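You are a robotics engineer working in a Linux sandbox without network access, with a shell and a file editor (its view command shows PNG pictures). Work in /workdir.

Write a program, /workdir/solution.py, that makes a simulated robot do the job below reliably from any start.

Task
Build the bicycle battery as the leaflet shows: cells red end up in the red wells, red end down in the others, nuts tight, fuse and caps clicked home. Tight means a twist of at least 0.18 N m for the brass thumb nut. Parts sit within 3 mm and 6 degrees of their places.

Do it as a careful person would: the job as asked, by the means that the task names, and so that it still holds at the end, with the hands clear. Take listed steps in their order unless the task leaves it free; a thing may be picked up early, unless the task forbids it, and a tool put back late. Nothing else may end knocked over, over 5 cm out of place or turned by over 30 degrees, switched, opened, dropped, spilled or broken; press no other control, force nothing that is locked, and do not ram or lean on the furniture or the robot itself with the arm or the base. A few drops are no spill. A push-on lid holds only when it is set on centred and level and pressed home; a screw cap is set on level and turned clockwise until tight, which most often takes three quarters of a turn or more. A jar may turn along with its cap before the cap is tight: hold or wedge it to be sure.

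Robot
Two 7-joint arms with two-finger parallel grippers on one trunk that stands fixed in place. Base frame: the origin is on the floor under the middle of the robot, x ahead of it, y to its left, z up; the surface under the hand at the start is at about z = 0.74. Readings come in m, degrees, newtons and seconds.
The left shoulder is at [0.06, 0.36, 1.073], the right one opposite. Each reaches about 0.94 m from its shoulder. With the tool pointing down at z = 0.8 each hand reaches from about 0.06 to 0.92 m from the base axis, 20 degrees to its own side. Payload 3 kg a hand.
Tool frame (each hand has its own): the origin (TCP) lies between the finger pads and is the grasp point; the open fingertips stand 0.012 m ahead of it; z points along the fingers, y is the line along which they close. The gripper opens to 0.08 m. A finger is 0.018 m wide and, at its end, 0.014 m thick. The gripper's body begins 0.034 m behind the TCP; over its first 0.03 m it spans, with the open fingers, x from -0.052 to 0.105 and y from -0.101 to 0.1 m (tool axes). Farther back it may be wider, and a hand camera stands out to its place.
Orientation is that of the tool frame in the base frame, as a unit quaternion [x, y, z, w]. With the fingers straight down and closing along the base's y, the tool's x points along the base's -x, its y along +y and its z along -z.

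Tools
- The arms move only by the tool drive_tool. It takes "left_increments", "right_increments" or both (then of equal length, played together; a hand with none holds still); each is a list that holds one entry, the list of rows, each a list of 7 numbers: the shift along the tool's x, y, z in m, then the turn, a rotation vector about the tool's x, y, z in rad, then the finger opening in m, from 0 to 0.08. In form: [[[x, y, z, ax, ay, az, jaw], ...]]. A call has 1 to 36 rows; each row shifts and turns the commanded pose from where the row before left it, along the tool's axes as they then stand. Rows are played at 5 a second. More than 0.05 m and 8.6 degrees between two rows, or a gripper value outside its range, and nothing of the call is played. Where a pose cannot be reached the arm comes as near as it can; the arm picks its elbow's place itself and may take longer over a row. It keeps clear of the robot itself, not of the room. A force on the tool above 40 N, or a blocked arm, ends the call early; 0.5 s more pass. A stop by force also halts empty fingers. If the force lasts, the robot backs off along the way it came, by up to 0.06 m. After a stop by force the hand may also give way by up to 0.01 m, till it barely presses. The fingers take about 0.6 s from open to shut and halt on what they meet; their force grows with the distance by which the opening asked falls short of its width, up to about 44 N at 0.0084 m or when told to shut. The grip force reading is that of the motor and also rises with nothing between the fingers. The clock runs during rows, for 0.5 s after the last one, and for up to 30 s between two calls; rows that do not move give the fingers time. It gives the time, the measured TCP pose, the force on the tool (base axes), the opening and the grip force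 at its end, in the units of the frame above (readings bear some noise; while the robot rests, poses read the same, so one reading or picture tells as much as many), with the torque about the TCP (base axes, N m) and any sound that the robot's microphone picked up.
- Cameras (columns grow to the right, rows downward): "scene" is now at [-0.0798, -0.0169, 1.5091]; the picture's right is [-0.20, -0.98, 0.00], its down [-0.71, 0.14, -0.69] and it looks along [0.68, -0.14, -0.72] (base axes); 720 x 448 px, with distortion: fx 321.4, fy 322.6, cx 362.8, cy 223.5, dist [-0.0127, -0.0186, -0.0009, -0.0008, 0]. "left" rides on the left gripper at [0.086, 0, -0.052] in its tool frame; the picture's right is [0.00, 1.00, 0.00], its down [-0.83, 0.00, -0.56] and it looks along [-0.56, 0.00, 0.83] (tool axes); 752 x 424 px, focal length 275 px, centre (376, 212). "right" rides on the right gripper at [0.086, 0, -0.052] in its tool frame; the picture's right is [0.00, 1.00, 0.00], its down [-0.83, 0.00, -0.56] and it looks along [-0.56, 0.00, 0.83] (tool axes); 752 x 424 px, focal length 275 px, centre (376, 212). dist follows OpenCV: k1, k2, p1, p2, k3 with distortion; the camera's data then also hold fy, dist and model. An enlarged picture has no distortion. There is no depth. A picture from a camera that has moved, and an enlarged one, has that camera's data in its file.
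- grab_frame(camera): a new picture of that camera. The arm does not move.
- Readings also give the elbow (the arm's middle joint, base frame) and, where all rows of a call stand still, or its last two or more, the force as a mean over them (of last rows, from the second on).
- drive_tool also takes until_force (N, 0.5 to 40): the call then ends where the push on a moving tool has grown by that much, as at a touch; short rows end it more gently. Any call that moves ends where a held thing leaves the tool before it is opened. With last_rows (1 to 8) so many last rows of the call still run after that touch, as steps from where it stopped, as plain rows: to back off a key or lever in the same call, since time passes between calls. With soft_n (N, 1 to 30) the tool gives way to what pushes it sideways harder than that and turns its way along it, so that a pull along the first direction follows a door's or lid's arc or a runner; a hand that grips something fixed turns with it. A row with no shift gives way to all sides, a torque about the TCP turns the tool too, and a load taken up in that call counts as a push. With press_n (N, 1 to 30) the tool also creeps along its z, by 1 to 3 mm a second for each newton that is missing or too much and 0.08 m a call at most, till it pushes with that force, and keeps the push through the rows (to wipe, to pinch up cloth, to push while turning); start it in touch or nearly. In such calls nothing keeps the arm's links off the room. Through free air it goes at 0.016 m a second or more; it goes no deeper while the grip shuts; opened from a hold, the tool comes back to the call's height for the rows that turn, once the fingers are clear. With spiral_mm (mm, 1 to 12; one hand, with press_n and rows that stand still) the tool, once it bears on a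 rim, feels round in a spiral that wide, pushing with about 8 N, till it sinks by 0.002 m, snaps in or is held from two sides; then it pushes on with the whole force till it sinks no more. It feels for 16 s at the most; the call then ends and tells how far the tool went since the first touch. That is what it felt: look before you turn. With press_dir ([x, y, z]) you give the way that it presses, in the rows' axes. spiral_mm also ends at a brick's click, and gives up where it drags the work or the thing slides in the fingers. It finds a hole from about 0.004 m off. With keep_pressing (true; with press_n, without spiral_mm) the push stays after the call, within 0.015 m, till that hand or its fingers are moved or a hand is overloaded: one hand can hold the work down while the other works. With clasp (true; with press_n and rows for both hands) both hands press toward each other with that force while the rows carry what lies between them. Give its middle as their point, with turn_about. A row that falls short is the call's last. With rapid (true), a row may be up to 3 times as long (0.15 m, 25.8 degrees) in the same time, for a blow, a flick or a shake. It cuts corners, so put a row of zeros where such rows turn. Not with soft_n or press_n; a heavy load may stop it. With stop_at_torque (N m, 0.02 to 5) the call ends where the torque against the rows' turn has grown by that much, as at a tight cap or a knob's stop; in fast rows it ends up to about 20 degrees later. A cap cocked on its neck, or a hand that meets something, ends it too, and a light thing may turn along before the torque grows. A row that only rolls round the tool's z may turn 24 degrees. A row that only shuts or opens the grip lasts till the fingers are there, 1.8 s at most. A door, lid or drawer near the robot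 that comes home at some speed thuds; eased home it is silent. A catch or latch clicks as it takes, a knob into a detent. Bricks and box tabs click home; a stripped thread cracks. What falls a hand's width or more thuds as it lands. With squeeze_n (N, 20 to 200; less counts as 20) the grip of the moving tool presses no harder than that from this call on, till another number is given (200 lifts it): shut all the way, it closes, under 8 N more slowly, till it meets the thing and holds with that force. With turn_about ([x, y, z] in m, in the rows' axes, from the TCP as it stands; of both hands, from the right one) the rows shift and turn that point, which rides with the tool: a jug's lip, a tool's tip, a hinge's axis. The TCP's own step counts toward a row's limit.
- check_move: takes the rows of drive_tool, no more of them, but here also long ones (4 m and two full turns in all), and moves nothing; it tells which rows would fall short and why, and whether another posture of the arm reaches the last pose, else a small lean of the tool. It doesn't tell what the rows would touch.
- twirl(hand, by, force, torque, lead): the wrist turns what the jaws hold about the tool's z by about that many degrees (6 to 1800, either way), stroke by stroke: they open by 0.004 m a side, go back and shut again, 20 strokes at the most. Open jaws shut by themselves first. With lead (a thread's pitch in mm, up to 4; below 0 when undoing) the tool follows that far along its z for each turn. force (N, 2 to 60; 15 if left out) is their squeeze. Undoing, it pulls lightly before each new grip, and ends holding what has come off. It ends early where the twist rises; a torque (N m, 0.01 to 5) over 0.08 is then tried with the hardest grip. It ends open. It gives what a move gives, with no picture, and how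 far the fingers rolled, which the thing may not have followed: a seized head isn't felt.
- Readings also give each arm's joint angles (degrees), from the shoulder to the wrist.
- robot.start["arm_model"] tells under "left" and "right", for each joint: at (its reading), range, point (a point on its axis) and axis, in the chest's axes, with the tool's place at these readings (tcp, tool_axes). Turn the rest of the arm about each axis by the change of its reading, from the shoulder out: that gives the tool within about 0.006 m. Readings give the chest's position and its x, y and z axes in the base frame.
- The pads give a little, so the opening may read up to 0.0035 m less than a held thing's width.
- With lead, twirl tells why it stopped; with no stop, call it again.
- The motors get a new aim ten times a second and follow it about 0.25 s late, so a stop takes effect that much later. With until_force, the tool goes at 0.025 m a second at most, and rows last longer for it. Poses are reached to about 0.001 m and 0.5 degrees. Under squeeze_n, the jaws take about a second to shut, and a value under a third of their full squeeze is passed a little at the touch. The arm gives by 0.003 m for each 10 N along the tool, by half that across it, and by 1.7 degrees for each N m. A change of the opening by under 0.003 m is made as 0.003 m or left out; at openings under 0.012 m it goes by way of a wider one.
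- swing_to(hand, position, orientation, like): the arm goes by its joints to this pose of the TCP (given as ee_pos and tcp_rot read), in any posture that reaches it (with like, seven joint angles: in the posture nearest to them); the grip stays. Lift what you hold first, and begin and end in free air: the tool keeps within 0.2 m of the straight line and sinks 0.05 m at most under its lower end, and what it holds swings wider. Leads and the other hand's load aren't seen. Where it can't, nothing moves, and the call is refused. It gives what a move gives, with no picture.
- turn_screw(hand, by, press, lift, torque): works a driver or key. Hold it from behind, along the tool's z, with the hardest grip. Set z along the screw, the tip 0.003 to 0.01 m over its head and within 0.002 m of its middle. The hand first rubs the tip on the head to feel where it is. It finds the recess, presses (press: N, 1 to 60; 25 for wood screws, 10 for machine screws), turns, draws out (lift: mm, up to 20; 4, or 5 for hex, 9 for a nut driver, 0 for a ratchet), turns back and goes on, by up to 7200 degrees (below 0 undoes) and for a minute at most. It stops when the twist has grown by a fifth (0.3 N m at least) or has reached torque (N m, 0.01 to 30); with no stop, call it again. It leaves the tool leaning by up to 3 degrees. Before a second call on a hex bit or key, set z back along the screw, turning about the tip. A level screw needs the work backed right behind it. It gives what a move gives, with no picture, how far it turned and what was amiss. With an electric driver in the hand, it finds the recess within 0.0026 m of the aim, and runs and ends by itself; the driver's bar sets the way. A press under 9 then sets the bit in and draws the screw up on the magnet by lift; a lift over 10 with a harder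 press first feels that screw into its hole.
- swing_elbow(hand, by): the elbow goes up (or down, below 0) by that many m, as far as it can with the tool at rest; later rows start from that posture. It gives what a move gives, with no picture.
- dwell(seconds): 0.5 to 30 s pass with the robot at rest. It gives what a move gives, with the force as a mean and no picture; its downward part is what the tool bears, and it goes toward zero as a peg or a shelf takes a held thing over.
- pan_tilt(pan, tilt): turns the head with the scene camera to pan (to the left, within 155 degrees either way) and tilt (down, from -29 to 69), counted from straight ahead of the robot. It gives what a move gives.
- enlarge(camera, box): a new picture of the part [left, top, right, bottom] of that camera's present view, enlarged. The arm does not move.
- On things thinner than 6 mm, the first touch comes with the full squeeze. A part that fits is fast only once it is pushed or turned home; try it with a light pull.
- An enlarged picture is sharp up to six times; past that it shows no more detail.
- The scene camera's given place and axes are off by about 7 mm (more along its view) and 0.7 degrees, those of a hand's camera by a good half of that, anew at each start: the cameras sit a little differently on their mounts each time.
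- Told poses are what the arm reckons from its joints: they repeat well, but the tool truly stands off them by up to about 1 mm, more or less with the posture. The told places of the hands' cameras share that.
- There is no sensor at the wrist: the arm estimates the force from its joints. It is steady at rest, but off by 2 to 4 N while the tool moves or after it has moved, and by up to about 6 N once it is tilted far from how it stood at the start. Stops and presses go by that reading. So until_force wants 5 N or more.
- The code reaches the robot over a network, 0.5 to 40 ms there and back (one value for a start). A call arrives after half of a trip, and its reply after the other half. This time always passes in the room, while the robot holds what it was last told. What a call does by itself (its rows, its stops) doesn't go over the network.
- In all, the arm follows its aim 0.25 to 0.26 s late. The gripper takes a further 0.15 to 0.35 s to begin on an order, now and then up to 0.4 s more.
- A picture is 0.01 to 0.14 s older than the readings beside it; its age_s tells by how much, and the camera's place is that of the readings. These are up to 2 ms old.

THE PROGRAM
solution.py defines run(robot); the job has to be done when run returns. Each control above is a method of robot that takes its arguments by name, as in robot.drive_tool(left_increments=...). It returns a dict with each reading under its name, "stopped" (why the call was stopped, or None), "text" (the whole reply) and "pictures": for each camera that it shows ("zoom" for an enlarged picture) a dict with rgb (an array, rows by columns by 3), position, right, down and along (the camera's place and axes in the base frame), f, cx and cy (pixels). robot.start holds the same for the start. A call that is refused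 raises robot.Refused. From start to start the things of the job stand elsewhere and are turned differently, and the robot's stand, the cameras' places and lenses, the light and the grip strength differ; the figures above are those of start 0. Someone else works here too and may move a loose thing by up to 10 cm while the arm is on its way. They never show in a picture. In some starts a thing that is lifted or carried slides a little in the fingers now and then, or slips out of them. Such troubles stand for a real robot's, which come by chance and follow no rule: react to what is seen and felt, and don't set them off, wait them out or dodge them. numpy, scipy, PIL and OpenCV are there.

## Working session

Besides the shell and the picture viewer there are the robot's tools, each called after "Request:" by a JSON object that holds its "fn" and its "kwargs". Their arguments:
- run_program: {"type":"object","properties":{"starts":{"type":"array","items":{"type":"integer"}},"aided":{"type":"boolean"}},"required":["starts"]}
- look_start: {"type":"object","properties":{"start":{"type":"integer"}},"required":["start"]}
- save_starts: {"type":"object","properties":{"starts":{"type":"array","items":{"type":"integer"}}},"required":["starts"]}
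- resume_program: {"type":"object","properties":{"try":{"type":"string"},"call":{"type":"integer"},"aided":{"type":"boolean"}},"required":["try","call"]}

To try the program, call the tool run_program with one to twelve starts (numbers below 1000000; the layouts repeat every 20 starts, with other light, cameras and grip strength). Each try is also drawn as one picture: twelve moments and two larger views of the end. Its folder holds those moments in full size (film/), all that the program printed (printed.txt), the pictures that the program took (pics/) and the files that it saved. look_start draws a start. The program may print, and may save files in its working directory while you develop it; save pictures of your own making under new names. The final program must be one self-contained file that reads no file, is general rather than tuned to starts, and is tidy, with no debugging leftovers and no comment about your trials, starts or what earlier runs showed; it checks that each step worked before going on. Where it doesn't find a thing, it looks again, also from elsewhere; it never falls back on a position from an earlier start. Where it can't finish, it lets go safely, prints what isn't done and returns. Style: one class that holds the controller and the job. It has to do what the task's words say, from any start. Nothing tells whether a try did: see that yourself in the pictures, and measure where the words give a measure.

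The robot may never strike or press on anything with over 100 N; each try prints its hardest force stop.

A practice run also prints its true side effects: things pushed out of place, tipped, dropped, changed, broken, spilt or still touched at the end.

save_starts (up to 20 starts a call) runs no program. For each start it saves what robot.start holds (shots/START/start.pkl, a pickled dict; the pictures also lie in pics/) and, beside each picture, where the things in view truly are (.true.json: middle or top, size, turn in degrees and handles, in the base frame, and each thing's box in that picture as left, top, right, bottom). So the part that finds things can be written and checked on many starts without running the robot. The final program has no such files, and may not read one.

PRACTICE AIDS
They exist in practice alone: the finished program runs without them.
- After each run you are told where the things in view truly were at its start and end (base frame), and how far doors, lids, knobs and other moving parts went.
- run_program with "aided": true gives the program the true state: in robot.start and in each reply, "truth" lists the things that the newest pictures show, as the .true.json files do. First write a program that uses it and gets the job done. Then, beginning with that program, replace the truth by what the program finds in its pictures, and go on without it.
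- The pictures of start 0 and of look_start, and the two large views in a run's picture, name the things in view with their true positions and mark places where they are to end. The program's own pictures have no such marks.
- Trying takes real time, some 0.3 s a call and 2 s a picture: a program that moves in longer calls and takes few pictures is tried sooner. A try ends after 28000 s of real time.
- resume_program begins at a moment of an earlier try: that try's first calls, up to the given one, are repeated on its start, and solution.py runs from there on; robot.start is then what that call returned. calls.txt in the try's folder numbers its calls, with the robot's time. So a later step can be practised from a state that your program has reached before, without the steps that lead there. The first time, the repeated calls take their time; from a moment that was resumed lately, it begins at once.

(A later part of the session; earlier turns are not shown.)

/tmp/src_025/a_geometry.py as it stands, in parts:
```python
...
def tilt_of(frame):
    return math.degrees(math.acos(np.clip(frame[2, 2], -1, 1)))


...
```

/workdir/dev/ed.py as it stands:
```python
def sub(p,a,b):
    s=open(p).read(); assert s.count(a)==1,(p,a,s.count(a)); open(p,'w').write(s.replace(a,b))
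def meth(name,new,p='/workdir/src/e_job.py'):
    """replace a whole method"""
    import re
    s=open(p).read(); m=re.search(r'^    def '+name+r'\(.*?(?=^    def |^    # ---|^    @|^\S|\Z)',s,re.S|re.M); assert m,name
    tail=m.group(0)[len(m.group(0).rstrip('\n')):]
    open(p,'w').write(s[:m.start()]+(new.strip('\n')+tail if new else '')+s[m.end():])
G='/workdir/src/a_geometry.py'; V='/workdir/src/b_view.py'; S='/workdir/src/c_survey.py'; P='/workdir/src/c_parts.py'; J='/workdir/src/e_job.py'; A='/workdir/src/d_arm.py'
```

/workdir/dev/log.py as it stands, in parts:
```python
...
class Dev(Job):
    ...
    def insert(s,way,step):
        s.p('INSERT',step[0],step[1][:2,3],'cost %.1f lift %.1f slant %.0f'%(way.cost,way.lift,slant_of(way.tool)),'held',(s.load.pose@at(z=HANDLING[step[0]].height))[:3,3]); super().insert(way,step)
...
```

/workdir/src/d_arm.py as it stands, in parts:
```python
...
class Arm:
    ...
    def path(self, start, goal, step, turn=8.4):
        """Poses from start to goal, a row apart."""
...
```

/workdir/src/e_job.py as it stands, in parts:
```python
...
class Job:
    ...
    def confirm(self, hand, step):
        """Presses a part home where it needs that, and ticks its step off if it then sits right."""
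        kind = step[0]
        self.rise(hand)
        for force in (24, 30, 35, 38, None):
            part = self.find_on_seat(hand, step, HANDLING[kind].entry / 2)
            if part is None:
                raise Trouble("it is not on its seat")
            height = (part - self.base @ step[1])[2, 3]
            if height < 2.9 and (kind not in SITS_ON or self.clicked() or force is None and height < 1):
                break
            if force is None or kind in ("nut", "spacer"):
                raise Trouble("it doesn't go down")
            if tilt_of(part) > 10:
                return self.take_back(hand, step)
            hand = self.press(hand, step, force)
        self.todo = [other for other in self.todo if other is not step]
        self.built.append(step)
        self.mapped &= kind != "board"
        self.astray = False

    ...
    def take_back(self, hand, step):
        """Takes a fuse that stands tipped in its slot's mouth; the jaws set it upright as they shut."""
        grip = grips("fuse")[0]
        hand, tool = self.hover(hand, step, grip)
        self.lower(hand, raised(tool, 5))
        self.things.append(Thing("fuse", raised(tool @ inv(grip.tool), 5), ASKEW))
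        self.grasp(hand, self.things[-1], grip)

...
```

```bash
cd /workdir && cat src/c_parts.py src/d_arm.py
```

```text
# ------------------------------------------------------------------------------------- the hand

HANDS = {"left": 1, "right": -1}
ENDS = (-1, 1)


def fingers(jaw, margin=0.0):
    """The two fingers in the tool frame."""
    return [box(width + 2 * margin, thick + 2 * margin, low, high + margin, y=side * (jaw + thick) / 2)
            for side in ENDS for width, thick, low, high in ((18, 14, -8, 12), (21, 26, -40, -8))]


def hand_points(jaw):
    """Points on the fingers, the gripper's body, its camera and the wrist, with a little room."""
    points = [(x, side * (jaw / 2 + y), z) for side in ENDS for x in (-8, 0, 8)
              for y, z in ((0, 13), (6, 13), (12, 13), (14, 6), (0, 0), (17, -4), (22, -12), (26, -24))]
    points += grid(range(-24, 25, 8), np.linspace(-100, 100, 26), [-30])
    points += grid(range(-52, -30, 7), range(-48, 49, 8), [-41])
    points += grid(range(56, 106, 7), range(-24, 25, 8), [-43]) + grid([110], range(-24, 25, 8), (-55, -70))
    points += grid((-32, 32), np.linspace(-100, 100, 26), [-50]) + grid((-24, 0, 24), (-104, 104), (-50, -80))
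    points += ring(62, -75, 32) + ring(65, -130, 24) + ring(130, -200, 32)
    return np.array(points, float)


# ------------------------------------------------------------------------------------- the parts

TABLE, TRAY_TOP, WOOD_TOP = 740.0, 745.5, 757.0
PITCH, STUD_X, POST_X, THREAD = 25.0, 74.0, 21.0, 1.25
WELLS = [(PITCH * (a - 2), PITCH * (b - 0.5), (a + b) % 2 == 0) for a in range(5) for b in range(2)]

SHAPE = {
    "leaflet": [box(431, 322, -2, 0, y=161)],
    "base": [box(176, 59, 0, 7.8), box(169.3, 52.7, 7.8, 30)]
            + [rod(3.95, 30, 120.8, e * STUD_X) for e in ENDS] + [rod(3.05, 122, 122, e * STUD_X) for e in ENDS]
            + [rod(11.8 if red else 11.45, 30, 30, x, y) for x, y, red in WELLS],
    "red cell": [rod(10.5, 0.8, 68.4), rod(8.45, -0.1, -0.1), rod(5.3, 69.3, 69.3)],
    "blue cell": [rod(10.5, 1.6, 69.2), rod(5.3, 0.7, 0.7), rod(8.45, 70, 70)],
    "spacer": [rod(8, 0, 36), rod(4.5, 0, 0), rod(4.5, 36, 36)],
    "holder": [box(169.3, 52.6, 0, 12)] + [rod(5.2, 12, 12, e * STUD_X) for e in ENDS]
              + [rod(11.7, 12, 12, x, y) for x, y, _ in WELLS],
    "board": [box(166, 48, 0, 8), box(24, 10, 8, 16), box(16, 3.3, 16, 16)]
             + [rod(4.5, 8, 8, e * STUD_X) for e in ENDS]
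             + [box(10.3, 7.4, 8.2, 8.2, PITCH * k, e * 16.5) for k in range(-2, 3) for e in ENDS],
    "fuse": [box(18.9, 5.2, 6.6, 19)] + [box(5.4, 0.8, 0, 6.6, e * 4.6) for e in ENDS],
    "cover": [box(176, 59.6, 0, 107)] + [rod(4.4, 107, 107, e * STUD_X) for e in ENDS]
             + [rod(r, low, high, e * POST_X) for e in ENDS
                for r, low, high in ((6.35, 107, 113), (5.6, 114, 114), (2.6, 114, 114))],
    "nut": [rod(12.1, 0.8, 11.3), rod(11.43, 12, 12), rod(4.24, 12, 12)],
    "cap": [rod(9.8, 0, 13.2), rod(9, 14, 14)],
}

# The leaflet's steps: each part with its seat in the base's frame. A "red cell" is one that is to
# stand red end up, a "blue cell" one that is to stand red end down.
STEPS = ([("red cell", at(x, y, 8)) for x, y, red in WELLS if red]
         + [("blue cell", at(x, y, 8)) for x, y, red in WELLS if not red]
         + [("spacer", at(e * STUD_X, 0, 30)) for e in ENDS]
         + [("holder", at(z=66)), ("board", at(z=78)), ("fuse", at(z=87.4)), ("cover", at(z=8))]
         + [("nut", at(e * STUD_X, 0, 115)) for e in ENDS]
         + [("cap", at(e * POST_X, 0, 115)) for e in ENDS])
SITS_ON = {"fuse": "board", "cap": "cover"}

# How a part is handled. height: the grasp point over its underside; play: the room around it in
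# the open jaws; slack: how much higher it may be taken; entry: how far over its seat it first
# meets the battery; drop: how far over its seat it may be let go; lean: how far the tool may lean
# at the seat; aside: how far it is held to the side so that the camera sees the battery; push: the
# force in N with which it is set on.
Handling = namedtuple("Handling", "height play squeeze slack entry drop lean aside push")
HANDLING = {
    "red cell": Handling(69, 10, 30, 1, 22, 16.5, 25, 0, 7),
    "blue cell": Handling(69, 10, 30, 1, 22, 16.5, 25, 0, 7),
    "spacer": Handling(39, 12, 30, 1, 92, 55, 50, 0, 7),
    "holder": Handling(13.5, 10, 30, 5, 56, 8, 30, 115, 7),
    "board": Handling(21, 10, 30, 3, 44, 4, 25, 115, 7),
    "fuse": Handling(20, 12, 40, 4, 6.6, 5, 50, 0, 18),
    "cover": Handling(101, 18, 40, 1, 82, 1, 25, 170, 7),
    "nut": Handling(13.5, 12, 40, 1, 7, 7.5, 4, 0, 6),
    "cap": Handling(14, 12, 30, 1, 7, 1, 25, 0, 24),
}


# By how much a part may be tipped when it is left on the table. A flat one then drops onto a face.
TIPPED = {"red cell": [90], "blue cell": [90], "spacer": [90], "fuse": [90], "nut": [25], "cap": [25, 112]}


def symmetries(kind):
    """The turns about its own z that leave a part as it is."""
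    return [at(yaw=yaw) for yaw in range(0, 360, 15 if SHAPE[kind][0].round else 180)]


Grip = namedtuple("Grip", "tool width cost")


def grips(kind):
    """The ways to hold a part: the tool's pose in the part's frame, the jaws' width, a cost."""
    body, height = SHAPE[kind][0], HANDLING[kind].height
    middle, result = (body.low + body.high) / 2, []
    if body.round or kind == "fuse":
        for lean in (0, 20, -20, 45, -45, 90, -90, 135, -135):
            z = middle + (height - middle) * max(0, math.cos(math.radians(lean)))
            result.append(Grip(at(z=z) @ downward(90, lean), 2 * body.half_x, 1 + min(abs(lean), 30) / 5))
    if body.round:
        for end in ENDS:
            result.append(Grip(at(z=middle) @ pose(turn=(90 * end, 0, 0)), body.high - body.low + 1.5, 12))
    elif kind == "fuse":
        for turn, lean, face in product((0, 22, -22, 68, -68, 90), (70, 90, 110), ENDS):
            tool = at(z=10) @ pose(turn=(0, turn, 0)) @ downward(90, face * lean)
            result.append(Grip(tool, 19 if turn in (0, 90) else 24, 8 if turn == 0 else 10 if turn == 90 else 14))
        result += grips_across(body, height, [0], [0], cost=5)
    elif kind == "cover":
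        result += grips_across(body, height, (0, 45, -45), [0])
    elif kind == "holder":
        result += grips_across(body, height, (0, 25, -25, 50, -50, 70, -70), (0, 11, -11, 22, -22))
    else:
        result += grips_across(SHAPE[kind][1], height, [0], [0])
        result += [Grip(at(z=1.5, yaw=90) @ tool, 24, cost + 3) for tool, _, cost in result]
        result += grips_across(body, 13, (0, 35, -35, 68, -68), (0, 11, -11), cost=10)
    return result


def grips_across(block, height, shifts, rolls, cost=0):
    """Grips across a block's width: shifted along it, leaning, and rolled about its length."""
    result = []
    for shift, lean, roll in product(shifts, (0, 12, -12, 24, -24, 36, -36, 48, -48), rolls):
        deeper = block.half_y * abs(math.sin(math.radians(roll))) - 8 * abs(math.sin(math.radians(lean)))
        tool = at(shift, 0, height - deeper) @ pose(turn=(roll, 0, 0)) @ downward(0, lean)
        result.append(Grip(tool, 2 * block.half_y, cost + abs(shift) / 12 + abs(lean) / 5 + abs(roll) / 1.5))
    return result


# --------------------------------------------------------------------------- how the things look

# Ranges of hue, saturation and brightness, with the table's green brought to TABLE_COLOUR.
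TABLE_COLOUR = np.array([89, 112, 88])
COLOURS = {
    "table": (72, 175, 0.08, 0.48, 0.15, 0.8),
    "green": (110, 160, 0.42, 1, 0.12, 9),
    "dark": (-60, 300, 0, 1, 0, 0.28),
    "red": (-25, 14, 0.38, 1, 0.2, 9),
    "orange": (14, 42, 0.55, 1, 0.55, 9),
    "wood": (17, 40, 0.3, 0.7, 0.3, 9),
    "brass": (20, 85, 0.12, 1, 0.3, 9),
    "yellow": (42, 78, 0.2, 1, 0.5, 9),
    "blue": (175, 225, 0.22, 1, 0.15, 9),
    "white": (-60, 300, 0, 0.24, 0.62, 9),
    "grey": (-60, 300, 0, 0.22, 0.31, 0.85),
}

# A way in which a thing may be found: its pose over a point of the table, the turns to try, how
# uncertain that pose is, the spots at which it shows colours (after "no": doesn't show them), and
# how much a match counts.
Look = namedtuple("Look", "kind rest yaws spread spots weight", defaults=[1.0])
LEVEL, RACKED, ASKEW = (6, 6, 1, 0.1, 0.1, 6), (6, 6, 3, 0.1, 0.1, 6), (8, 8, 10, 12, 12, 4)
SLOTTED = (6, 6, 2, 3, 2, 10)
HALF_TURN, FULL_TURN = range(0, 180, 4), range(0, 360, 15)


def tipped(kind, by=90):
    """A part that is tipped over by this angle, on the origin."""
    frame = pose(turn=(by, 0, 0))
    points = corners(frame, SHAPE[kind][:1])
    return at(*-points.mean(0)[:2], -points[:, 2].min()) @ frame


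def red_end(z):
    return {"red": ring(8, z), "white grey dark": ring(2, z, 4), "no red": ring(16, z)}


def blue_end(z):
    return {"blue": ring(9.7, z), "white grey": ring(5, z) + ring(1, z, 4), "no white": ring(14, z)}


def cell_side(red, blue):
    return {"red": grid((-5, 5), [0], [red]), "blue": grid((-5, 5), [0], blue),
            "no red blue": grid((-17, 17), [0], (8, 35, 62))}


LEAFLET = Look("leaflet", pose(turn=(57, 0, 0)), range(-130, -49, 2), (12, 12, 1, 1, 1, 2), {
    "white grey": grid(range(-200, 201, 50), (6, 45), [0]) + grid((-210, 210), (25, 65), [0]),
    "table dark": grid(range(-200, 201, 50), [-14], [0]) + grid((-226, 226), (10, 40, 70), [0]),
    "no table": grid(range(-175, 176, 50), (10, 30), [0])})

# What is found by one list of looks is taken out of the pictures before the next is tried.
LOOKS = [[
    Look("cover", at(), HALF_TURN, LEVEL, {
        "dark grey": border(82, 24, 107) + grid((-45, 0, 45), [0], [107]),
        "no table": border(82, 24, 107),
        "grey white red": [(x + e * POST_X, y, z) for e in ENDS for x, y, z in ring(4, 114, 4)],
        "dark": [(x + e * POST_X, y, z) for e in ENDS for x, y, z in ring(12, 107, 4)]}),
    Look("holder", at(z=12), HALF_TURN, ASKEW, {
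        "orange wood": grid((-80, -68, 68, 80), (-18, -9, 9, 18), [12])
                       + grid((-37.5, -12.5, 12.5, 37.5), (-22, 0, 22), [12]),
        "no orange": border(91, 33, 12),
        "no wood": [(x, y, 12) for x, y, _ in WELLS]}),
    Look("board", at(z=12), HALF_TURN, ASKEW, {
        "green": grid((-78, -63, 63, 78), (-18, -9, 9, 18), [8]) + grid((-37, -12, 12, 37), (-17, 17), [8]),
        "no green": border(90, 31, 8) + grid((-8, 0, 8), [0], [16])}),
], [
    Look("red cell", at(z=4), [0], RACKED, red_end(69.3)),
    Look("blue cell", at(z=4), [0], RACKED, blue_end(70)),
], [
    Look("red cell", tipped("red cell"), FULL_TURN, LEVEL, cell_side(63, (8, 28, 48))),
    Look("blue cell", tipped("blue cell"), FULL_TURN, LEVEL, cell_side(7, (22, 42, 62))),
    Look("red cell", tipped("red cell", 180), [0], LEVEL, blue_end(0)),
    Look("blue cell", tipped("blue cell", 180), [0], LEVEL, red_end(0.7)),
], [
    Look("spacer", at(), [0], LEVEL, {
        "white": ring(6.3, 36), "no white": ring(1, 36, 4), "no white wood": ring(12, 36)}),
    Look("spacer", at(), [0], LEVEL, {"white": ring(6.3, 36), "no white": ring(1, 36, 4) + ring(12, 36, 4)}, 0.75),
    Look("spacer", tipped("spacer"), FULL_TURN[:12], LEVEL, {
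        "white": grid((-4, 4), [0], (4, 13, 23, 32)),
        "no white": grid((-14, 14), [0], (6, 30)) + grid([0], [0], (-8, 44))}, 0.85),
    Look("nut", at(), [0], LEVEL, {
        "brass white": ring(8, 12), "dark table": ring(1, 12, 4), "table dark": ring(19, 12)}),
    Look("nut", at(), [0], LEVEL, {
        "yellow white": ring(8, 12), "no yellow white": ring(1, 12, 4) + ring(17, 12, 4)}, 0.75),
    Look("nut", tipped("nut"), FULL_TURN[:12], LEVEL, {
        "brass": grid((-7, 0, 7), [8], (3, 9)),
        "no brass": grid((-17, 17), [0], [6]) + grid((-6, 6), [0], (-7, 19))}, 0.7),
    Look("cap", at(), [0], LEVEL, {"red": ring(7, 14) + ring(2, 14, 4), "no red blue": ring(15, 14)}),
    Look("cap", tipped("cap"), FULL_TURN, LEVEL, {
        "red": grid((-7, 0, 7), [0], (3, 11)),
        "no red": grid((-14, 14), [0], [7]) + grid([0], [0], (-5, 19))}, 0.8),
    Look("fuse", tipped("fuse"), FULL_TURN, LEVEL, {
        "yellow": grid((-6, 0, 6), [2.6], (9.5, 16)), "white grey": grid((-4.6, 4.6), [0], [3.5]),
        "no yellow wood": grid((-15, 15), [2.6], [13]) + grid((-5, 5), [2.6], (0, 24))}),
    Look("fuse", tipped("fuse"), FULL_TURN, LEVEL, {
        "yellow": grid((-6, 0, 6), [2.6], (9.5, 16)),
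        "no yellow": grid((-15, 15), [2.6], [13]) + grid((-5, 5), [2.6], (2, 24))}, 0.75),
    *[Look("fuse", at(z=8.4), yaws, SLOTTED, {
        "yellow white": grid((-5, 0, 5), [0], [19]), "brass white": grid((-19, 0, 19), (-16, 16), [6.6]),
        "no brass": border(32, 29, 6.6)}) for yaws in (range(0, 90, 10), range(90, 180, 10))],
]]


def battery_look(built, last):
    """How the battery looks with these steps built; last is its pose when it was last seen."""
    tops = [(x, y, 78 if any(norm(seat[:2, 3] - (x, y)) < 1 for _, seat in built) else 30, red)
            for x, y, red in WELLS]
    spots = {"grey white blue" if built else "grey white": border(80, 24, 30) + grid((-68, 68), (-15, 15), [30]),
             "red": [(x, y + e * 7, z) for x, y, z, red in tops if red for e in ENDS],
             "no red": [(x, y, z) for x, y, z, red in tops if not red]}
    for (kind, seat), look in product(built, LOOKS[0]):
        if kind == look.kind:
            spots = {colours: carry(seat, places) for colours, places in look.spots.items()}
    yaws = range(0, 360, 4) if last is None else yaw_of(last) + np.arange(-88, 89, 4)
    return Look("base", at(), yaws, LEVEL, spots)


# -------------------------------------------------------------------------------------- the arms


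class Arm:
    """The kinematics of one arm, from the robot's own model of it."""

    def __init__(self, model, chest):
        self.rest = np.array(model["at"], float)
        self.limits = np.array(model["range"], float)
        self.points = carry(chest, 1000 * np.array(model["point"]))
        self.axes = np.array(model["axis"]) @ chest[:3, :3].T
        self.axes /= np.linalg.norm(self.axes, axis=1, keepdims=True)
        self.tool = pose(1000 * np.array(model["tcp"]))
        self.tool[:3, :3] = Rotation.from_matrix(np.array(model["tool_axes"]).T).as_matrix()
        self.tool = chest @ self.tool
        self.shoulder = self.points[0]
        self.senses = np.sign(self.axes[[0, 6], 2])

    def forward(self, joints):
        """For rows of joint angles: the tool's poses and the joints' points and axes."""
        turn, shift = np.tile(np.eye(3), (len(joints), 1, 1)), np.zeros((len(joints), 3))
        points, axes = [], []
        for point, axis, angle in zip(self.points, self.axes, (joints - self.rest).T):
            points.append(turn @ point + shift)
            axes.append(turn @ axis)
            turn = turn @ Rotation.from_rotvec(angle[:, None] * axis, degrees=True).as_matrix()
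            shift = points[-1] - turn @ point
        tools = np.tile(np.eye(4), (len(joints), 1, 1))
        tools[:, :3, :3], tools[:, :3, 3] = turn, shift
        return tools @ self.tool, np.stack(points, 1), np.stack(axes, 1)

    def bearing(self, tcp):
        return math.degrees(math.atan2(tcp[1, 3] - self.shoulder[1], tcp[0, 3] - self.shoulder[0]))

    def heading(self, tcp):
        """The tool's yaw, counted the way that the wrist can turn to it."""
        middle = self.bearing(tcp) + self.senses[1] * self.limits[6].mean()
        return middle + wrap(yaw_of(tcp) - middle)

    def rolls(self, joints):
        """By how many degrees the wrist can still roll anticlockwise (below 0) and clockwise."""
        return np.sort(self.senses[1] * (joints[6] - self.limits[6]))

    def solve(self, goals):
        """Easy postures for the goals, and by how many degrees each keeps off the joints' limits."""
        goals = np.array(goals)
        joints = np.array([[self.senses[0] * self.bearing(g), 25, 0, 105, 0, 45,
                            self.senses[1] * (self.heading(g) - self.bearing(g))] for g in goals])
        low, high = self.limits[:, 0].copy(), self.limits[:, 1]
        low[3] = 28
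        for ease in [0.3] * 24 + [0] * 6:
            tools, points, axes = self.forward(joints)
            turn = Rotation.from_matrix(goals[:, :3, :3] @ tools[:, :3, :3].transpose(0, 2, 1)).as_rotvec()
            miss = np.c_[(goals - tools)[:, :3, 3] / 300, turn]
            slope = np.concatenate([np.cross(axes, tools[:, None, :3, 3] - points) / 300, axes], 2)
            wish = np.maximum(low + 35 - joints, 0) - np.maximum(joints - high + 35, 0)
            wish = ease * np.radians(2 * wish - joints * (0, 0, 1, 0, 0.5, 0, 0))
            pull = np.linalg.solve(slope.transpose(0, 2, 1) @ slope + 0.003 * np.eye(6),
                                   (miss - np.einsum("nj,njk->nk", wish, slope))[..., None])
            step = np.degrees(wish + (slope @ pull)[..., 0])
            joints += step / np.maximum(np.abs(step).max(1, keepdims=True) / 20, 1)
            joints = np.clip(joints, low, high)
        room = np.minimum(joints - low, high - joints).min(1)
        return joints, np.where(np.linalg.norm(miss, axis=1) < 0.004, room, -1.0)

    def drawn_in(self, tcp):
        """The same attitude of the tool, at a distance from the shoulder at which the arm moves freely."""
        out = tcp[:2, 3] - self.shoulder[:2]
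        return at(*(out * (560 / norm(out) - 1))) @ tcp

    def path(self, start, goal, step, turn=8.4):
        """Poses from start to goal, a row apart."""
        first, last = self.heading(start), self.heading(goal)
        leaning = at(yaw=-first) @ start
        lean = twist(inv(leaning) @ at(yaw=-last) @ goal)[3:]
        shift = goal[:3, 3] - start[:3, 3]
        count = max(1, math.ceil(max(norm(shift) / step, (abs(last - first) + norm(lean)) / turn)))
        poses = []
        for share in np.arange(1, count + 1) / count:
            poses.append(at(yaw=first + share * (last - first)) @ leaning @ pose(turn=share * lean))
            poses[-1][:3, 3] = start[:3, 3] + share * shift
        return poses
```

```bash
cd /workdir && python3 - <<'E'
import sys; sys.path.insert(0,'dev')
from ed import *
sub(J,'''            if tilt_of(part) > 10:
                return self.take_back(hand, step)''','''            if kind == "fuse" and tilt_of(part) > 10:
                return self.take_back(hand, step)''')
E
./mk dev/log.py && cat dev/log.py | head -120; awk 'length>120' src/*.py | wc -l
```

```text
import pickle, sys, time, traceback, builtins
LOGF=open('log.txt','w')
def print(*a,**k):
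    builtins.print(*a,file=LOGF,flush=True)
    if a and str(a[0]).startswith(('Not done','The battery is b','PART','CRASH')): builtins.print(*a)
np.set_printoptions(precision=2, suppress=True, linewidth=220)
LENS = np.array([[0, -0.8290, -0.5592, 86], [1, 0, 0, 0], [0, -0.5592, 0.8290, -52], [0, 0, 0, 1]])
LOG={'views':[],'fits':[],'states':[]}; CALLS=[0]; QUIET=[False]
_fit=fit
def fit(views,shape,guess,spread,reach,bodies=(),axes=np.eye(4),mount_spread=None):
    r=_fit(views,shape,guess,spread,reach,bodies,axes,mount_spread)
    if not QUIET[0]:
        f=sys._getframe(1)
        while f.f_code.co_name in('locate','best_of','<listcomp>','<genexpr>') or f.f_code.co_name=='fit_mount': f=f.f_back
        LOG['fits'].append(dict(tag=f.f_code.co_name,views=[v.n for v in views],shape=[tuple(p) for p in shape],guess=guess,pose=r.pose,support=r.support,count=r.count,spread=tuple(spread),reach=reach,axes=axes,mount=views[0].mount,bodies=[(a,[tuple(p) for p in b]) for a,b in bodies]))
        d=twist(inv(guess)@r.pose)
        print(f"      fit#{len(LOG['fits'])-1} {f.f_code.co_name} v{views[-1].n} s={r.support:.2f} n={r.count} d={r.pose[:3,3]-guess[:3,3]} r={d[3:]}")
    return r
class Counting:
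    def __init__(s,r): s.r=r; s.start=r.start; s.Refused=r.Refused; CALLS[0]=CALL0
    def __getattr__(s,n):
        def call(**k):
            CALLS[0]+=1
            try: return getattr(s.r,n)(**k)
            except s.Refused as e: print('   REFUSED',n,e); raise
        return call
KEEP=('mount','calibrated','out','base','wood','free','jaw')
class Dev(Job):
    def p(s,*a): print(f"[{s.reading['time_s']:.0f}s c{CALLS[0]}]",*a)
    def picture(s,hand,window=None):
        v=super().picture(hand,window); v.n=len(LOG['views']); d=dict(v.__dict__)
        d['rgb']=cv2.imencode('.jpg',v.rgb.astype(np.uint8),[cv2.IMWRITE_JPEG_QUALITY,96,cv2.IMWRITE_JPEG_SAMPLING_FACTOR,cv2.IMWRITE_JPEG_SAMPLING_FACTOR_444])[1]; d['call']=CALLS[0]; d['tag']=sys._getframe(2).f_code.co_name
        LOG['views'].append(d); return v
    def note(s,reply):
        super().note(reply)
        t=[l for l in reply['text'].split('\n') if l and not l.startswith(('left_','right_','chest','head','time_s','right joints','left joints','stopped in row'))]
        if t: print('      >>',[l[:200] for l in t])
    def play(s,h,poses,**k):
        ok=super().play(h,poses,**k); f=sys._getframe(1)
        while f.f_code.co_name in('move','roll','set_jaw'): f=f.f_back
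        if not ok or k: print(f"      play c{CALLS[0]} {f.f_code.co_name} {h} ok={ok} {k} z={s.tcp(h)[2,3]:.1f} err={s.tcp(h)[:3,3]-poses[-1][:3,3]} rot={twist(inv(poses[-1])@s.tcp(h))[3:]} F={s.reading[h+'_contact_force']} T={s.reading[h+'_ft_torque']} jaw={s.opening(h):.1f}/{s.reading[h+'_gripper_force']:.0f}N {str(s.reading['stopped'])[:90]}")
        return ok
    def unwind(s,h):
        q=s.reading[h+'_joint angles']; c=CALLS[0]; super().unwind(h)
        if CALLS[0]>c: s.p('   swing',h,q,'->',s.reading[h+'_joint angles'])
    def identify(s):
        QUIET[0]=True; t=time.process_time()
        try: m=super().identify()
        finally: QUIET[0]=False
        s.p(f'identify {time.process_time()-t:.0f}s missing',dict(+m),'base',None if s.base is None else (s.base[:2,3],round(yaw_of(s.base),1)))
        print('      '+' '.join(f"{t.kind[:3]}{t.quality*100:.0f}({t.middle[0]:.0f},{t.middle[1]:.0f})" for t in s.things)); s.snap('identify'); return m
    def calibrate(s):
        super().calibrate(); s.p('calibrated',{h:np.r_[m[:3,3],twist(inv(LENS)@m)[3:]] for h,m in s.mount.items()}); s.snap('calibrated')
    def grasp(s,h,thing,grip):
        s.p('GRASP',thing.kind,h,'at',thing.middle,'tilt %.0f slant %.0f'%(tilt_of(thing.pose),slant_of(s.tcp(h))),'grip',twist(grip.tool)[:3],'q',np.round(s.reading[h+'_joint angles'])); super().grasp(h,thing,grip)
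    def insert(s,way,step):
        s.p('INSERT',step[0],step[1][:2,3],'cost %.1f lift %.1f slant %.0f'%(way.cost,way.lift,slant_of(way.tool)),'held',(s.load.pose@at(z=HANDLING[step[0]].height))[:3,3]); super().insert(way,step)
    def let_go(s):
        l=s.load
        if l: a=np.array(s.reading[l.hand+'_ft_torque'])
        super().let_go()
        if l and l.kind=='nut': print('      >> twist %.2f'%(a[2]-s.reading[l.hand+'_ft_torque'][2]),a-s.reading[l.hand+'_ft_torque'],'yaw %.1f'%yaw_of(s.base))
    def nudge(s,thing):
        s.snap('nudge'); s.p('NUDGE',thing.kind,thing.middle); r=super().nudge(thing); s.p('   nudged',r); return r
    def take(s):
        if any(t.spread is ASKEW for t in s.loose()) and 'holder'!=s.todo[0][0]!='board': s.p('STRAYS',[(round(t.quality,2),t.middle.round().tolist(),round(tilt_of(t.pose))) for t in s.loose() if t.spread is ASKEW]); s.snap('stray')
        super().take()
    def set_down(s,*a):
        s.p('SET DOWN',s.load.kind); super().set_down(*a); s.snap('set down')
    def confirm(s,h,step):
        super().confirm(h,step); s.p('DONE' if not s.load else 'TOOK BACK',step[0],len(s.built),'base',s.base[:2,3],round(yaw_of(s.base),1)); s.snap('done '+step[0])
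    def snap(s,tag):
        st={k:getattr(s,k) for k in KEEP}; st.update(things=[(t.kind,t.pose,t.spread is ASKEW) for t in s.things],built=[[x is b for x in STEPS].index(True) for b in s.built],load=s.load and tuple(s.load))
        import zlib
        LOG['states'].append((CALLS[0],tag,zlib.compress(pickle.dumps(st))))
    def restore(s,blob):
        import zlib,base64
        st=pickle.loads(zlib.decompress(base64.b64decode(blob)))
        for k in KEEP: setattr(s,k,st[k])
        s.things=[Thing(k,p,ASKEW if a else LEVEL) for k,p,a in st['things']]; s.built=[STEPS[i] for i in st['built']]; s.todo=[x for i,x in enumerate(STEPS) if i not in st['built']]
        s.load=st['load'] and Load(*st['load'])
        if abs(s.mount['left'][0,3])<20: s.mount={h:LENS@m for h,m in s.mount.items()}; s.calibrated=False
        first=[True]; survey=s.survey
        def skip():
            if first[0] and (s.loose() or s.load) and not RESURVEY: first[0]=False; s.mapped=True
            else: survey()
        s.survey=skip
TRIES=8; CALL0=0; STATE=None; RESURVEY=False; EXPERIMENT=None
def run(robot):
    j=Dev(Counting(robot)); t=time.time()
    if STATE: j.restore(STATE)
    try: EXPERIMENT(j) if EXPERIMENT else j.run()
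    except Exception: print('CRASH',traceback.format_exc())
    finally: pickle.dump(LOG,open('log.pkl','wb')); j.p('END real %.0fs cpu %.0fs'%(time.time()-t,time.process_time()))
0
```

Request:
{"fn": "run_program", "kwargs": {"starts": [123,124,125,126,127,128,129,130,131,132,133,134], "aided": false}}

```text
start 123: the program ran to its end; ended at 1192 s after 762 calls; force stops 0; side effects: none; picture: runs/042_start123/film.png
truly, at the start (base frame, m): battery base middle [0.684, 0.066, 0.801], turned -107.0 degrees; lithium cell middle [0.554, 0.273, 0.78], turned -107.0 degrees; lithium cell middle [0.595, 0.405, 0.78], turned -107.0 degrees; lithium cell middle [0.616, 0.302, 0.78], turned -107.0 degrees; lithium cell middle [0.582, 0.361, 0.78], turned -107.0 degrees; lithium cell middle [0.602, 0.259, 0.78], turned -107.0 degrees; lithium cell middle [0.643, 0.39, 0.78], turned -107.0 degrees; lithium cell middle [0.568, 0.317, 0.78], turned -107.0 degrees; lithium cell middle [0.589, 0.215, 0.78], turned -107.0 degrees; lithium cell middle [0.629, 0.346, 0.78], turned -107.0 degrees; lithium cell middle [0.541, 0.229, 0.78], turned -107.0 degrees; cell holder middle [0.494, 0.04, 0.761], turned -18.0 degrees; contact board middle [0.511, -0.2, 0.765], turned -90.0 degrees; battery cover middle [0.663, -0.176, 0.797], turned 101.0 degrees; spacer tube middle [0.414, 0.131, 0.758], turned 0.0 degrees; spacer tube middle [0.494, 0.489, 0.758], turned 111.0 degrees
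truly, at the end (base frame, m): battery base middle [0.686, 0.065, 0.801], turned -109.0 degrees; battery cover middle [0.686, 0.065, 0.805], turned -109.0 degrees; brass thumb nut middle [0.662, -0.005, 0.861], turned 121.0 degrees; brass thumb nut middle [0.709, 0.135, 0.861], turned -96.0 degrees; socket cap middle [0.679, 0.045, 0.862], turned 170.0 degrees; socket cap middle [0.692, 0.085, 0.862], turned 40.0 degrees
The battery is built.

start 124: the program ran to its end; ended at 1181 s after 648 calls; force stops 0; side effects: none; picture: runs/042_start124/film.png
truly, at the start (base frame, m): battery base middle [0.637, -0.082, 0.801], turned -135.0 degrees; lithium cell middle [0.621, 0.172, 0.78], turned -86.0 degrees; lithium cell middle [0.612, 0.31, 0.78], turned -86.0 degrees; lithium cell middle [0.668, 0.221, 0.78], turned -86.0 degrees; lithium cell middle [0.615, 0.264, 0.78], turned -86.0 degrees; lithium cell middle [0.671, 0.175, 0.78], turned -86.0 degrees; lithium cell middle [0.662, 0.313, 0.78], turned -86.0 degrees; lithium cell middle [0.618, 0.218, 0.78], turned -86.0 degrees; lithium cell middle [0.674, 0.129, 0.78], turned -86.0 degrees; lithium cell middle [0.665, 0.267, 0.78], turned -86.0 degrees; lithium cell middle [0.624, 0.126, 0.78], turned -86.0 degrees; cell holder middle [0.449, -0.385, 0.751], turned -94.0 degrees; contact board middle [0.584, -0.346, 0.765], turned -92.0 degrees; battery cover middle [0.823, -0.314, 0.797], turned 4.0 degrees; spacer tube middle [0.699, 0.066, 0.758], turned 92.0 degrees; spacer tube middle [0.549, 0.163, 0.758], turned -39.0 degrees
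truly, at the end (base frame, m): battery base middle [0.637, -0.082, 0.801], turned -135.0 degrees; lithium cell middle [0.628, -0.109, 0.783], turned -22.0 degrees; lithium cell middle [0.682, -0.056, 0.783], turned -161.0 degrees; lithium cell middle [0.664, -0.039, 0.783], turned -41.0 degrees; lithium cell middle [0.611, -0.127, 0.783], turned -11.0 degrees; lithium cell middle [0.664, -0.074, 0.783], turned -146.0 degrees; lithium cell middle [0.646, -0.091, 0.783], turned -111.0 degrees; lithium cell middle [0.629, -0.074, 0.783], turned -70.0 degrees; lithium cell middle [0.646, -0.056, 0.783], turned -85.0 degrees; lithium cell middle [0.593, -0.109, 0.783], turned -114.0 degrees; lithium cell middle [0.611, -0.091, 0.783], turned -146.0 degrees; cell holder middle [0.637, -0.082, 0.812], turned -135.0 degrees; contact board middle [0.584, -0.346, 0.765], turned -92.0 degrees; battery cover middle [0.823, -0.314, 0.797], turned 4.0 degrees; spacer tube middle [0.585, -0.135, 0.788], turned -55.0 degrees; blade fuse middle [0.385, -0.059, 0.743], turned 102.0 degrees
Not done: 1 x board, 1 x fuse, 1 x cover, 2 x nut, 2 x cap

start 125: the program ran to its end; ended at 1388 s after 798 calls; force stops 0; side effects: bp board on the floor; picture: runs/042_start125/film.png
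truly, at the start (base frame, m): 
truly, at the end (base frame, m): 
Not done: 1 x board, 1 x fuse, 1 x cover, 2 x nut, 2 x cap

start 126: the program ran to its end; ended at 1183 s after 774 calls; force stops 0; side effects: none; picture: runs/042_start126/film.png
truly, at the start (base frame, m): battery base middle [0.662, -0.037, 0.801], turned -14.0 degrees; lithium cell middle [0.694, 0.206, 0.78], turned -59.0 degrees; lithium cell middle [0.624, 0.324, 0.78], turned -59.0 degrees; lithium cell middle [0.714, 0.271, 0.78], turned -59.0 degrees; lithium cell middle [0.647, 0.285, 0.78], turned -59.0 degrees; lithium cell middle [0.737, 0.231, 0.78], turned -59.0 degrees; lithium cell middle [0.667, 0.35, 0.78], turned -59.0 degrees; lithium cell middle [0.671, 0.245, 0.78], turned -59.0 degrees; lithium cell middle [0.761, 0.192, 0.78], turned -59.0 degrees; lithium cell middle [0.69, 0.31, 0.78], turned -59.0 degrees; lithium cell middle [0.718, 0.166, 0.78], turned -59.0 degrees; cell holder middle [0.428, -0.134, 0.746], turned -90.0 degrees; contact board middle [0.486, -0.329, 0.762], turned 180.0 degrees; battery cover middle [0.842, -0.258, 0.797], turned -176.0 degrees; spacer tube middle [0.437, 0.406, 0.758], turned -101.0 degrees; spacer tube middle [0.524, 0.103, 0.758], turned 85.0 degrees
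truly, at the end (base frame, m): battery base middle [0.661, -0.039, 0.801], turned -20.0 degrees; cell holder middle [0.661, -0.039, 0.812], turned -20.0 degrees; contact board middle [0.661, -0.039, 0.826], turned 160.0 degrees; battery cover middle [0.661, -0.039, 0.805], turned 160.0 degrees; blade fuse middle [0.661, -0.039, 0.838], turned -20.0 degrees; brass thumb nut middle [0.731, -0.064, 0.861], turned -6.0 degrees; brass thumb nut middle [0.591, -0.014, 0.861], turned 176.0 degrees; socket cap middle [0.641, -0.032, 0.862], turned 21.0 degrees; socket cap middle [0.681, -0.046, 0.862], turned -55.0 degrees
The battery is built.

start 127: the program ran to its end; ended at 1031 s after 635 calls; force stops 0; side effects: none; picture: runs/042_start127/film.png
truly, at the start (base frame, m): battery base middle [0.536, -0.008, 0.801], turned -173.0 degrees; lithium cell middle [0.462, 0.162, 0.78], turned -90.0 degrees; lithium cell middle [0.461, 0.3, 0.78], turned -90.0 degrees; lithium cell middle [0.512, 0.209, 0.78], turned -90.0 degrees; lithium cell middle [0.461, 0.254, 0.78], turned -90.0 degrees; lithium cell middle [0.512, 0.163, 0.78], turned -90.0 degrees; lithium cell middle [0.511, 0.301, 0.78], turned -90.0 degrees; lithium cell middle [0.462, 0.208, 0.78], turned -90.0 degrees; lithium cell middle [0.512, 0.117, 0.78], turned -90.0 degrees; lithium cell middle [0.511, 0.255, 0.78], turned -90.0 degrees; lithium cell middle [0.462, 0.116, 0.78], turned -90.0 degrees; cell holder middle [0.346, -0.287, 0.763], turned 63.0 degrees; contact board middle [0.44, -0.416, 0.754], turned 66.0 degrees; battery cover middle [0.565, -0.208, 0.797], turned -89.0 degrees; spacer tube middle [0.349, 0.183, 0.758], turned -26.0 degrees; spacer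 tube middle [0.632, 0.276, 0.758], turned 62.0 degrees
truly, at the end (base frame, m): battery base middle [0.536, -0.01, 0.801], turned -172.0 degrees; battery cover middle [0.536, -0.01, 0.805], turned 8.0 degrees; brass thumb nut middle [0.463, -0.02, 0.861], turned -12.0 degrees; brass thumb nut middle [0.609, 0.001, 0.861], turned -54.0 degrees; socket cap middle [0.557, -0.007, 0.862], turned -13.0 degrees; socket cap middle [0.516, -0.013, 0.862], turned 54.0 degrees
The battery is built.

start 128: the program ran to its end; ended at 1259 s after 781 calls; force stops 0; side effects: none; picture: runs/042_start128/film.png
truly, at the start (base frame, m): battery base middle [0.739, 0.034, 0.801], turned -84.0 degrees; lithium cell middle [0.633, 0.21, 0.78], turned -82.0 degrees; lithium cell middle [0.614, 0.347, 0.78], turned -82.0 degrees; lithium cell middle [0.677, 0.263, 0.78], turned -82.0 degrees; lithium cell middle [0.621, 0.301, 0.78], turned -82.0 degrees; lithium cell middle [0.683, 0.217, 0.78], turned -82.0 degrees; lithium cell middle [0.664, 0.354, 0.78], turned -82.0 degrees; lithium cell middle [0.627, 0.256, 0.78], turned -82.0 degrees; lithium cell middle [0.689, 0.172, 0.78], turned -82.0 degrees; lithium cell middle [0.67, 0.308, 0.78], turned -82.0 degrees; lithium cell middle [0.64, 0.165, 0.78], turned -82.0 degrees; cell holder middle [0.529, -0.25, 0.763], turned -90.0 degrees; contact board middle [0.591, 0.003, 0.758], turned -148.0 degrees; battery cover middle [0.84, -0.32, 0.797], turned -4.0 degrees; spacer tube middle [0.613, 0.454, 0.758], turned 97.0 degrees; spacer tube middle [0.445, -0.029, 0.758], turned 87.0 degrees
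truly, at the end (base frame, m): battery base middle [0.738, 0.037, 0.801], turned -85.0 degrees; battery cover middle [0.738, 0.037, 0.805], turned 95.0 degrees; brass thumb nut middle [0.732, 0.111, 0.861], turned -137.0 degrees; brass thumb nut middle [0.745, -0.037, 0.861], turned -65.0 degrees; socket cap middle [0.74, 0.016, 0.862], turned 140.0 degrees; socket cap middle [0.736, 0.058, 0.862], turned -44.0 degrees
The battery is built.

start 129: the program ran to its end; ended at 1080 s after 634 calls; force stops 0; side effects: none; picture: runs/042_start129/film.png
truly, at the start (base frame, m): battery base middle [0.634, -0.063, 0.801], turned 87.0 degrees; lithium cell middle [0.522, 0.281, 0.78], turned -100.0 degrees; lithium cell middle [0.546, 0.417, 0.78], turned -100.0 degrees; lithium cell middle [0.579, 0.318, 0.78], turned -100.0 degrees; lithium cell middle [0.538, 0.372, 0.78], turned -100.0 degrees; lithium cell middle [0.571, 0.273, 0.78], turned -100.0 degrees; lithium cell middle [0.595, 0.409, 0.78], turned -100.0 degrees; lithium cell middle [0.53, 0.327, 0.78], turned -100.0 degrees; lithium cell middle [0.563, 0.227, 0.78], turned -100.0 degrees; lithium cell middle [0.587, 0.363, 0.78], turned -100.0 degrees; lithium cell middle [0.514, 0.236, 0.78], turned -100.0 degrees; cell holder middle [0.42, 0.023, 0.758], turned 89.0 degrees; contact board middle [0.549, -0.319, 0.758], turned 84.0 degrees; battery cover middle [0.738, -0.253, 0.797], turned -8.0 degrees; spacer tube middle [0.54, 0.028, 0.758], turned -81.0 degrees; spacer tube middle [0.538, 0.113, 0.758], turned -135.0 degrees
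truly, at the end (base frame, m): battery base middle [0.632, -0.064, 0.801], turned 87.0 degrees; cell holder middle [0.633, -0.065, 0.812], turned 87.0 degrees; contact board middle [0.633, -0.065, 0.826], turned 87.0 degrees; battery cover middle [0.633, -0.065, 0.805], turned 88.0 degrees; blade fuse middle [0.633, -0.065, 0.837], turned 87.0 degrees; brass thumb nut middle [0.629, -0.138, 0.861], turned 87.0 degrees; brass thumb nut middle [0.636, 0.01, 0.861], turned 10.0 degrees; socket cap middle [0.632, -0.086, 0.862], turned 116.0 degrees; socket cap middle [0.634, -0.044, 0.862], turned -23.0 degrees
The battery is built.

start 130: the program ran to its end; ended at 1142 s after 697 calls; force stops 0; side effects: none; picture: runs/042_start130/film.png
truly, at the start (base frame, m): battery base middle [0.56, -0.004, 0.801], turned 100.0 degrees; lithium cell middle [0.504, 0.227, 0.78], turned -95.0 degrees; lithium cell middle [0.517, 0.365, 0.78], turned -95.0 degrees; lithium cell middle [0.558, 0.268, 0.78], turned -95.0 degrees; lithium cell middle [0.513, 0.319, 0.78], turned -95.0 degrees; lithium cell middle [0.554, 0.223, 0.78], turned -95.0 degrees; lithium cell middle [0.567, 0.36, 0.78], turned -95.0 degrees; lithium cell middle [0.509, 0.273, 0.78], turned -95.0 degrees; lithium cell middle [0.55, 0.177, 0.78], turned -95.0 degrees; lithium cell middle [0.563, 0.314, 0.78], turned -95.0 degrees; lithium cell middle [0.5, 0.182, 0.78], turned -95.0 degrees; cell holder middle [0.465, -0.367, 0.762], turned -112.0 degrees; contact board middle [0.666, -0.001, 0.748], turned -96.0 degrees; battery cover middle [0.758, -0.255, 0.797], turned -105.0 degrees; spacer tube middle [0.437, 0.379, 0.758], turned 128.0 degrees; spacer tube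 middle [0.368, 0.304, 0.758], turned -18.0 degrees
truly, at the end (base frame, m): battery base middle [0.554, -0.004, 0.801], turned 97.0 degrees; cell holder middle [0.554, -0.004, 0.812], turned -83.0 degrees; contact board middle [0.554, -0.004, 0.826], turned 97.0 degrees; battery cover middle [0.554, -0.004, 0.805], turned -83.0 degrees; blade fuse middle [0.554, -0.004, 0.838], turned -83.0 degrees; brass thumb nut middle [0.545, 0.069, 0.861], turned -115.0 degrees; brass thumb nut middle [0.564, -0.078, 0.861], turned -8.0 degrees; socket cap middle [0.552, 0.017, 0.862], turned 100.0 degrees; socket cap middle [0.557, -0.024, 0.862], turned 148.0 degrees
The battery is built.

start 131: the program ran to its end; ended at 1155 s after 674 calls; force stops 0; side effects: none; picture: runs/042_start131/film.png
truly, at the start (base frame, m): battery base middle [0.734, -0.115, 0.801], turned 96.0 degrees; lithium cell middle [0.646, 0.196, 0.78], turned -81.0 degrees; lithium cell middle [0.624, 0.332, 0.78], turned -81.0 degrees; lithium cell middle [0.688, 0.25, 0.78], turned -81.0 degrees; lithium cell middle [0.631, 0.287, 0.78], turned -81.0 degrees; lithium cell middle [0.695, 0.204, 0.78], turned -81.0 degrees; lithium cell middle [0.673, 0.34, 0.78], turned -81.0 degrees; lithium cell middle [0.639, 0.242, 0.78], turned -81.0 degrees; lithium cell middle [0.703, 0.159, 0.78], turned -81.0 degrees; lithium cell middle [0.681, 0.295, 0.78], turned -81.0 degrees; lithium cell middle [0.653, 0.151, 0.78], turned -81.0 degrees; cell holder middle [0.485, -0.338, 0.759], turned -131.0 degrees; contact board middle [0.537, -0.19, 0.758], turned 180.0 degrees; battery cover middle [0.794, -0.365, 0.797], turned 36.0 degrees; spacer tube middle [0.697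, 0.094, 0.758], turned 15.0 degrees; spacer tube middle [0.491, 0.272, 0.758], turned 139.0 degrees
truly, at the end (base frame, m): battery base middle [0.737, -0.114, 0.801], turned 98.0 degrees; cell holder middle [0.738, -0.113, 0.812], turned -83.0 degrees; contact board middle [0.737, -0.113, 0.826], turned -83.0 degrees; battery cover middle [0.737, -0.113, 0.805], turned 98.0 degrees; spacer tube middle [0.728, -0.04, 0.788], turned 88.0 degrees; blade fuse middle [0.737, -0.113, 0.837], turned -82.0 degrees; brass thumb nut middle [0.747, -0.187, 0.861], turned -100.0 degrees; brass thumb nut middle [0.728, -0.04, 0.861], turned -12.0 degrees; socket cap middle [0.74, -0.134, 0.862], turned -67.0 degrees; socket cap middle [0.735, -0.092, 0.862], turned -71.0 degrees
The battery is built.

start 132: the program ran to its end; ended at 1114 s after 694 calls; force stops 1, the hardest at 40 N; side effects: none; picture: runs/042_start132/film.png
truly, at the start (base frame, m): battery base middle [0.586, -0.131, 0.801], turned 49.0 degrees; lithium cell middle [0.611, 0.129, 0.78], turned -112.0 degrees; lithium cell middle [0.662, 0.257, 0.78], turned -112.0 degrees; lithium cell middle [0.674, 0.153, 0.78], turned -112.0 degrees; lithium cell middle [0.645, 0.215, 0.78], turned -112.0 degrees; lithium cell middle [0.657, 0.111, 0.78], turned -112.0 degrees; lithium cell middle [0.708, 0.239, 0.78], turned -112.0 degrees; lithium cell middle [0.628, 0.172, 0.78], turned -112.0 degrees; lithium cell middle [0.64, 0.068, 0.78], turned -112.0 degrees; lithium cell middle [0.691, 0.196, 0.78], turned -112.0 degrees; lithium cell middle [0.594, 0.086, 0.78], turned -112.0 degrees; cell holder middle [0.402, -0.378, 0.746], turned 96.0 degrees; contact board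 middle [0.561, -0.35, 0.765], turned -90.0 degrees; battery cover middle [0.653, -0.425, 0.797], turned -86.0 degrees; spacer tube middle [0.476, -0.06, 0.758], turned 99.0 degrees; spacer tube middle [0.433, 0.144, 0.758], turned -49.0 degrees
truly, at the end (base frame, m): battery base middle [0.591, -0.138, 0.801], turned 49.0 degrees; battery cover middle [0.591, -0.138, 0.805], turned 48.0 degrees; brass thumb nut middle [0.64, -0.082, 0.861], turned -4.0 degrees; brass thumb nut middle [0.542, -0.193, 0.861], turned -106.0 degrees; socket cap middle [0.605, -0.122, 0.862], turned -10.0 degrees; socket cap middle [0.577, -0.154, 0.862], turned 121.0 degrees
The battery is built.

start 133: the program ran to its end; ended at 1011 s after 621 calls; force stops 0; side effects: none; picture: runs/042_start133/film.png
truly, at the start (base frame, m): 
truly, at the end (base frame, m): battery base middle [0.607, -0.012, 0.801], turned 20.0 degrees; lithium cell middle [0.627, 0.009, 0.783], turned -55.0 degrees; lithium cell middle [0.556, -0.017, 0.783], turned -55.0 degrees; lithium cell middle [0.65, 0.017, 0.783], turned -55.0 degrees; lithium cell middle [0.579, -0.009, 0.783], turned -10.0 degrees; lithium cell middle [0.603, 0.0, 0.783], turned -100.0 degrees; cell holder middle [0.607, -0.012, 0.812], turned -160.0 degrees; contact board middle [0.607, -0.011, 0.826], turned -160.0 degrees; battery cover middle [0.607, -0.012, 0.805], turned 21.0 degrees; blade fuse middle [0.607, -0.011, 0.837], turned -160.0 degrees; brass thumb nut middle [0.676, 0.014, 0.861], turned -10.0 degrees; brass thumb nut middle [0.538, -0.037, 0.861], turned -63.0 degrees; socket cap middle [0.587, -0.019, 0.862], turned -15.0 degrees; socket cap middle [0.626, -0.004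, 0.862], turned 94.0 degrees
The battery is built.

start 134: the program ran to its end; ended at 1342 s after 822 calls; force stops 0; side effects: none; picture: runs/042_start134/film.png
truly, at the start (base frame, m): battery base middle [0.436, -0.087, 0.801], turned 178.0 degrees; lithium cell middle [0.544, 0.107, 0.78], turned -120.0 degrees; lithium cell middle [0.613, 0.226, 0.78], turned -120.0 degrees; lithium cell middle [0.61, 0.122, 0.78], turned -120.0 degrees; lithium cell middle [0.59, 0.187, 0.78], turned -120.0 degrees; lithium cell middle [0.587, 0.082, 0.78], turned -120.0 degrees; lithium cell middle [0.656, 0.202, 0.78], turned -120.0 degrees; lithium cell middle [0.567, 0.147, 0.78], turned -120.0 degrees; lithium cell middle [0.564, 0.042, 0.78], turned -120.0 degrees; lithium cell middle [0.633, 0.162, 0.78], turned -120.0 degrees; lithium cell middle [0.521, 0.067, 0.78], turned -120.0 degrees; cell holder middle [0.343, -0.358, 0.759], turned -99.0 degrees; contact board middle [0.511, -0.35, 0.765], turned -90.0 degrees; battery cover middle [0.647, -0.419, 0.797], turned -60.0 degrees; spacer tube middle [0.663, -0.038, 0.758], turned -64.0 degrees; spacer tube middle [0.346, 0.033, 0.758], turned -126.0 degrees
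truly, at the end (base frame, m): battery base middle [0.437, -0.083, 0.801], turned 175.0 degrees; battery cover middle [0.437, -0.083, 0.805], turned -5.0 degrees; brass thumb nut middle [0.363, -0.077, 0.861], turned -129.0 degrees; brass thumb nut middle [0.51, -0.09, 0.861], turned 91.0 degrees; socket cap middle [0.416, -0.081, 0.862], turned 148.0 degrees; socket cap middle [0.458, -0.085, 0.862], turned 170.0 degrees
The battery is built.
```

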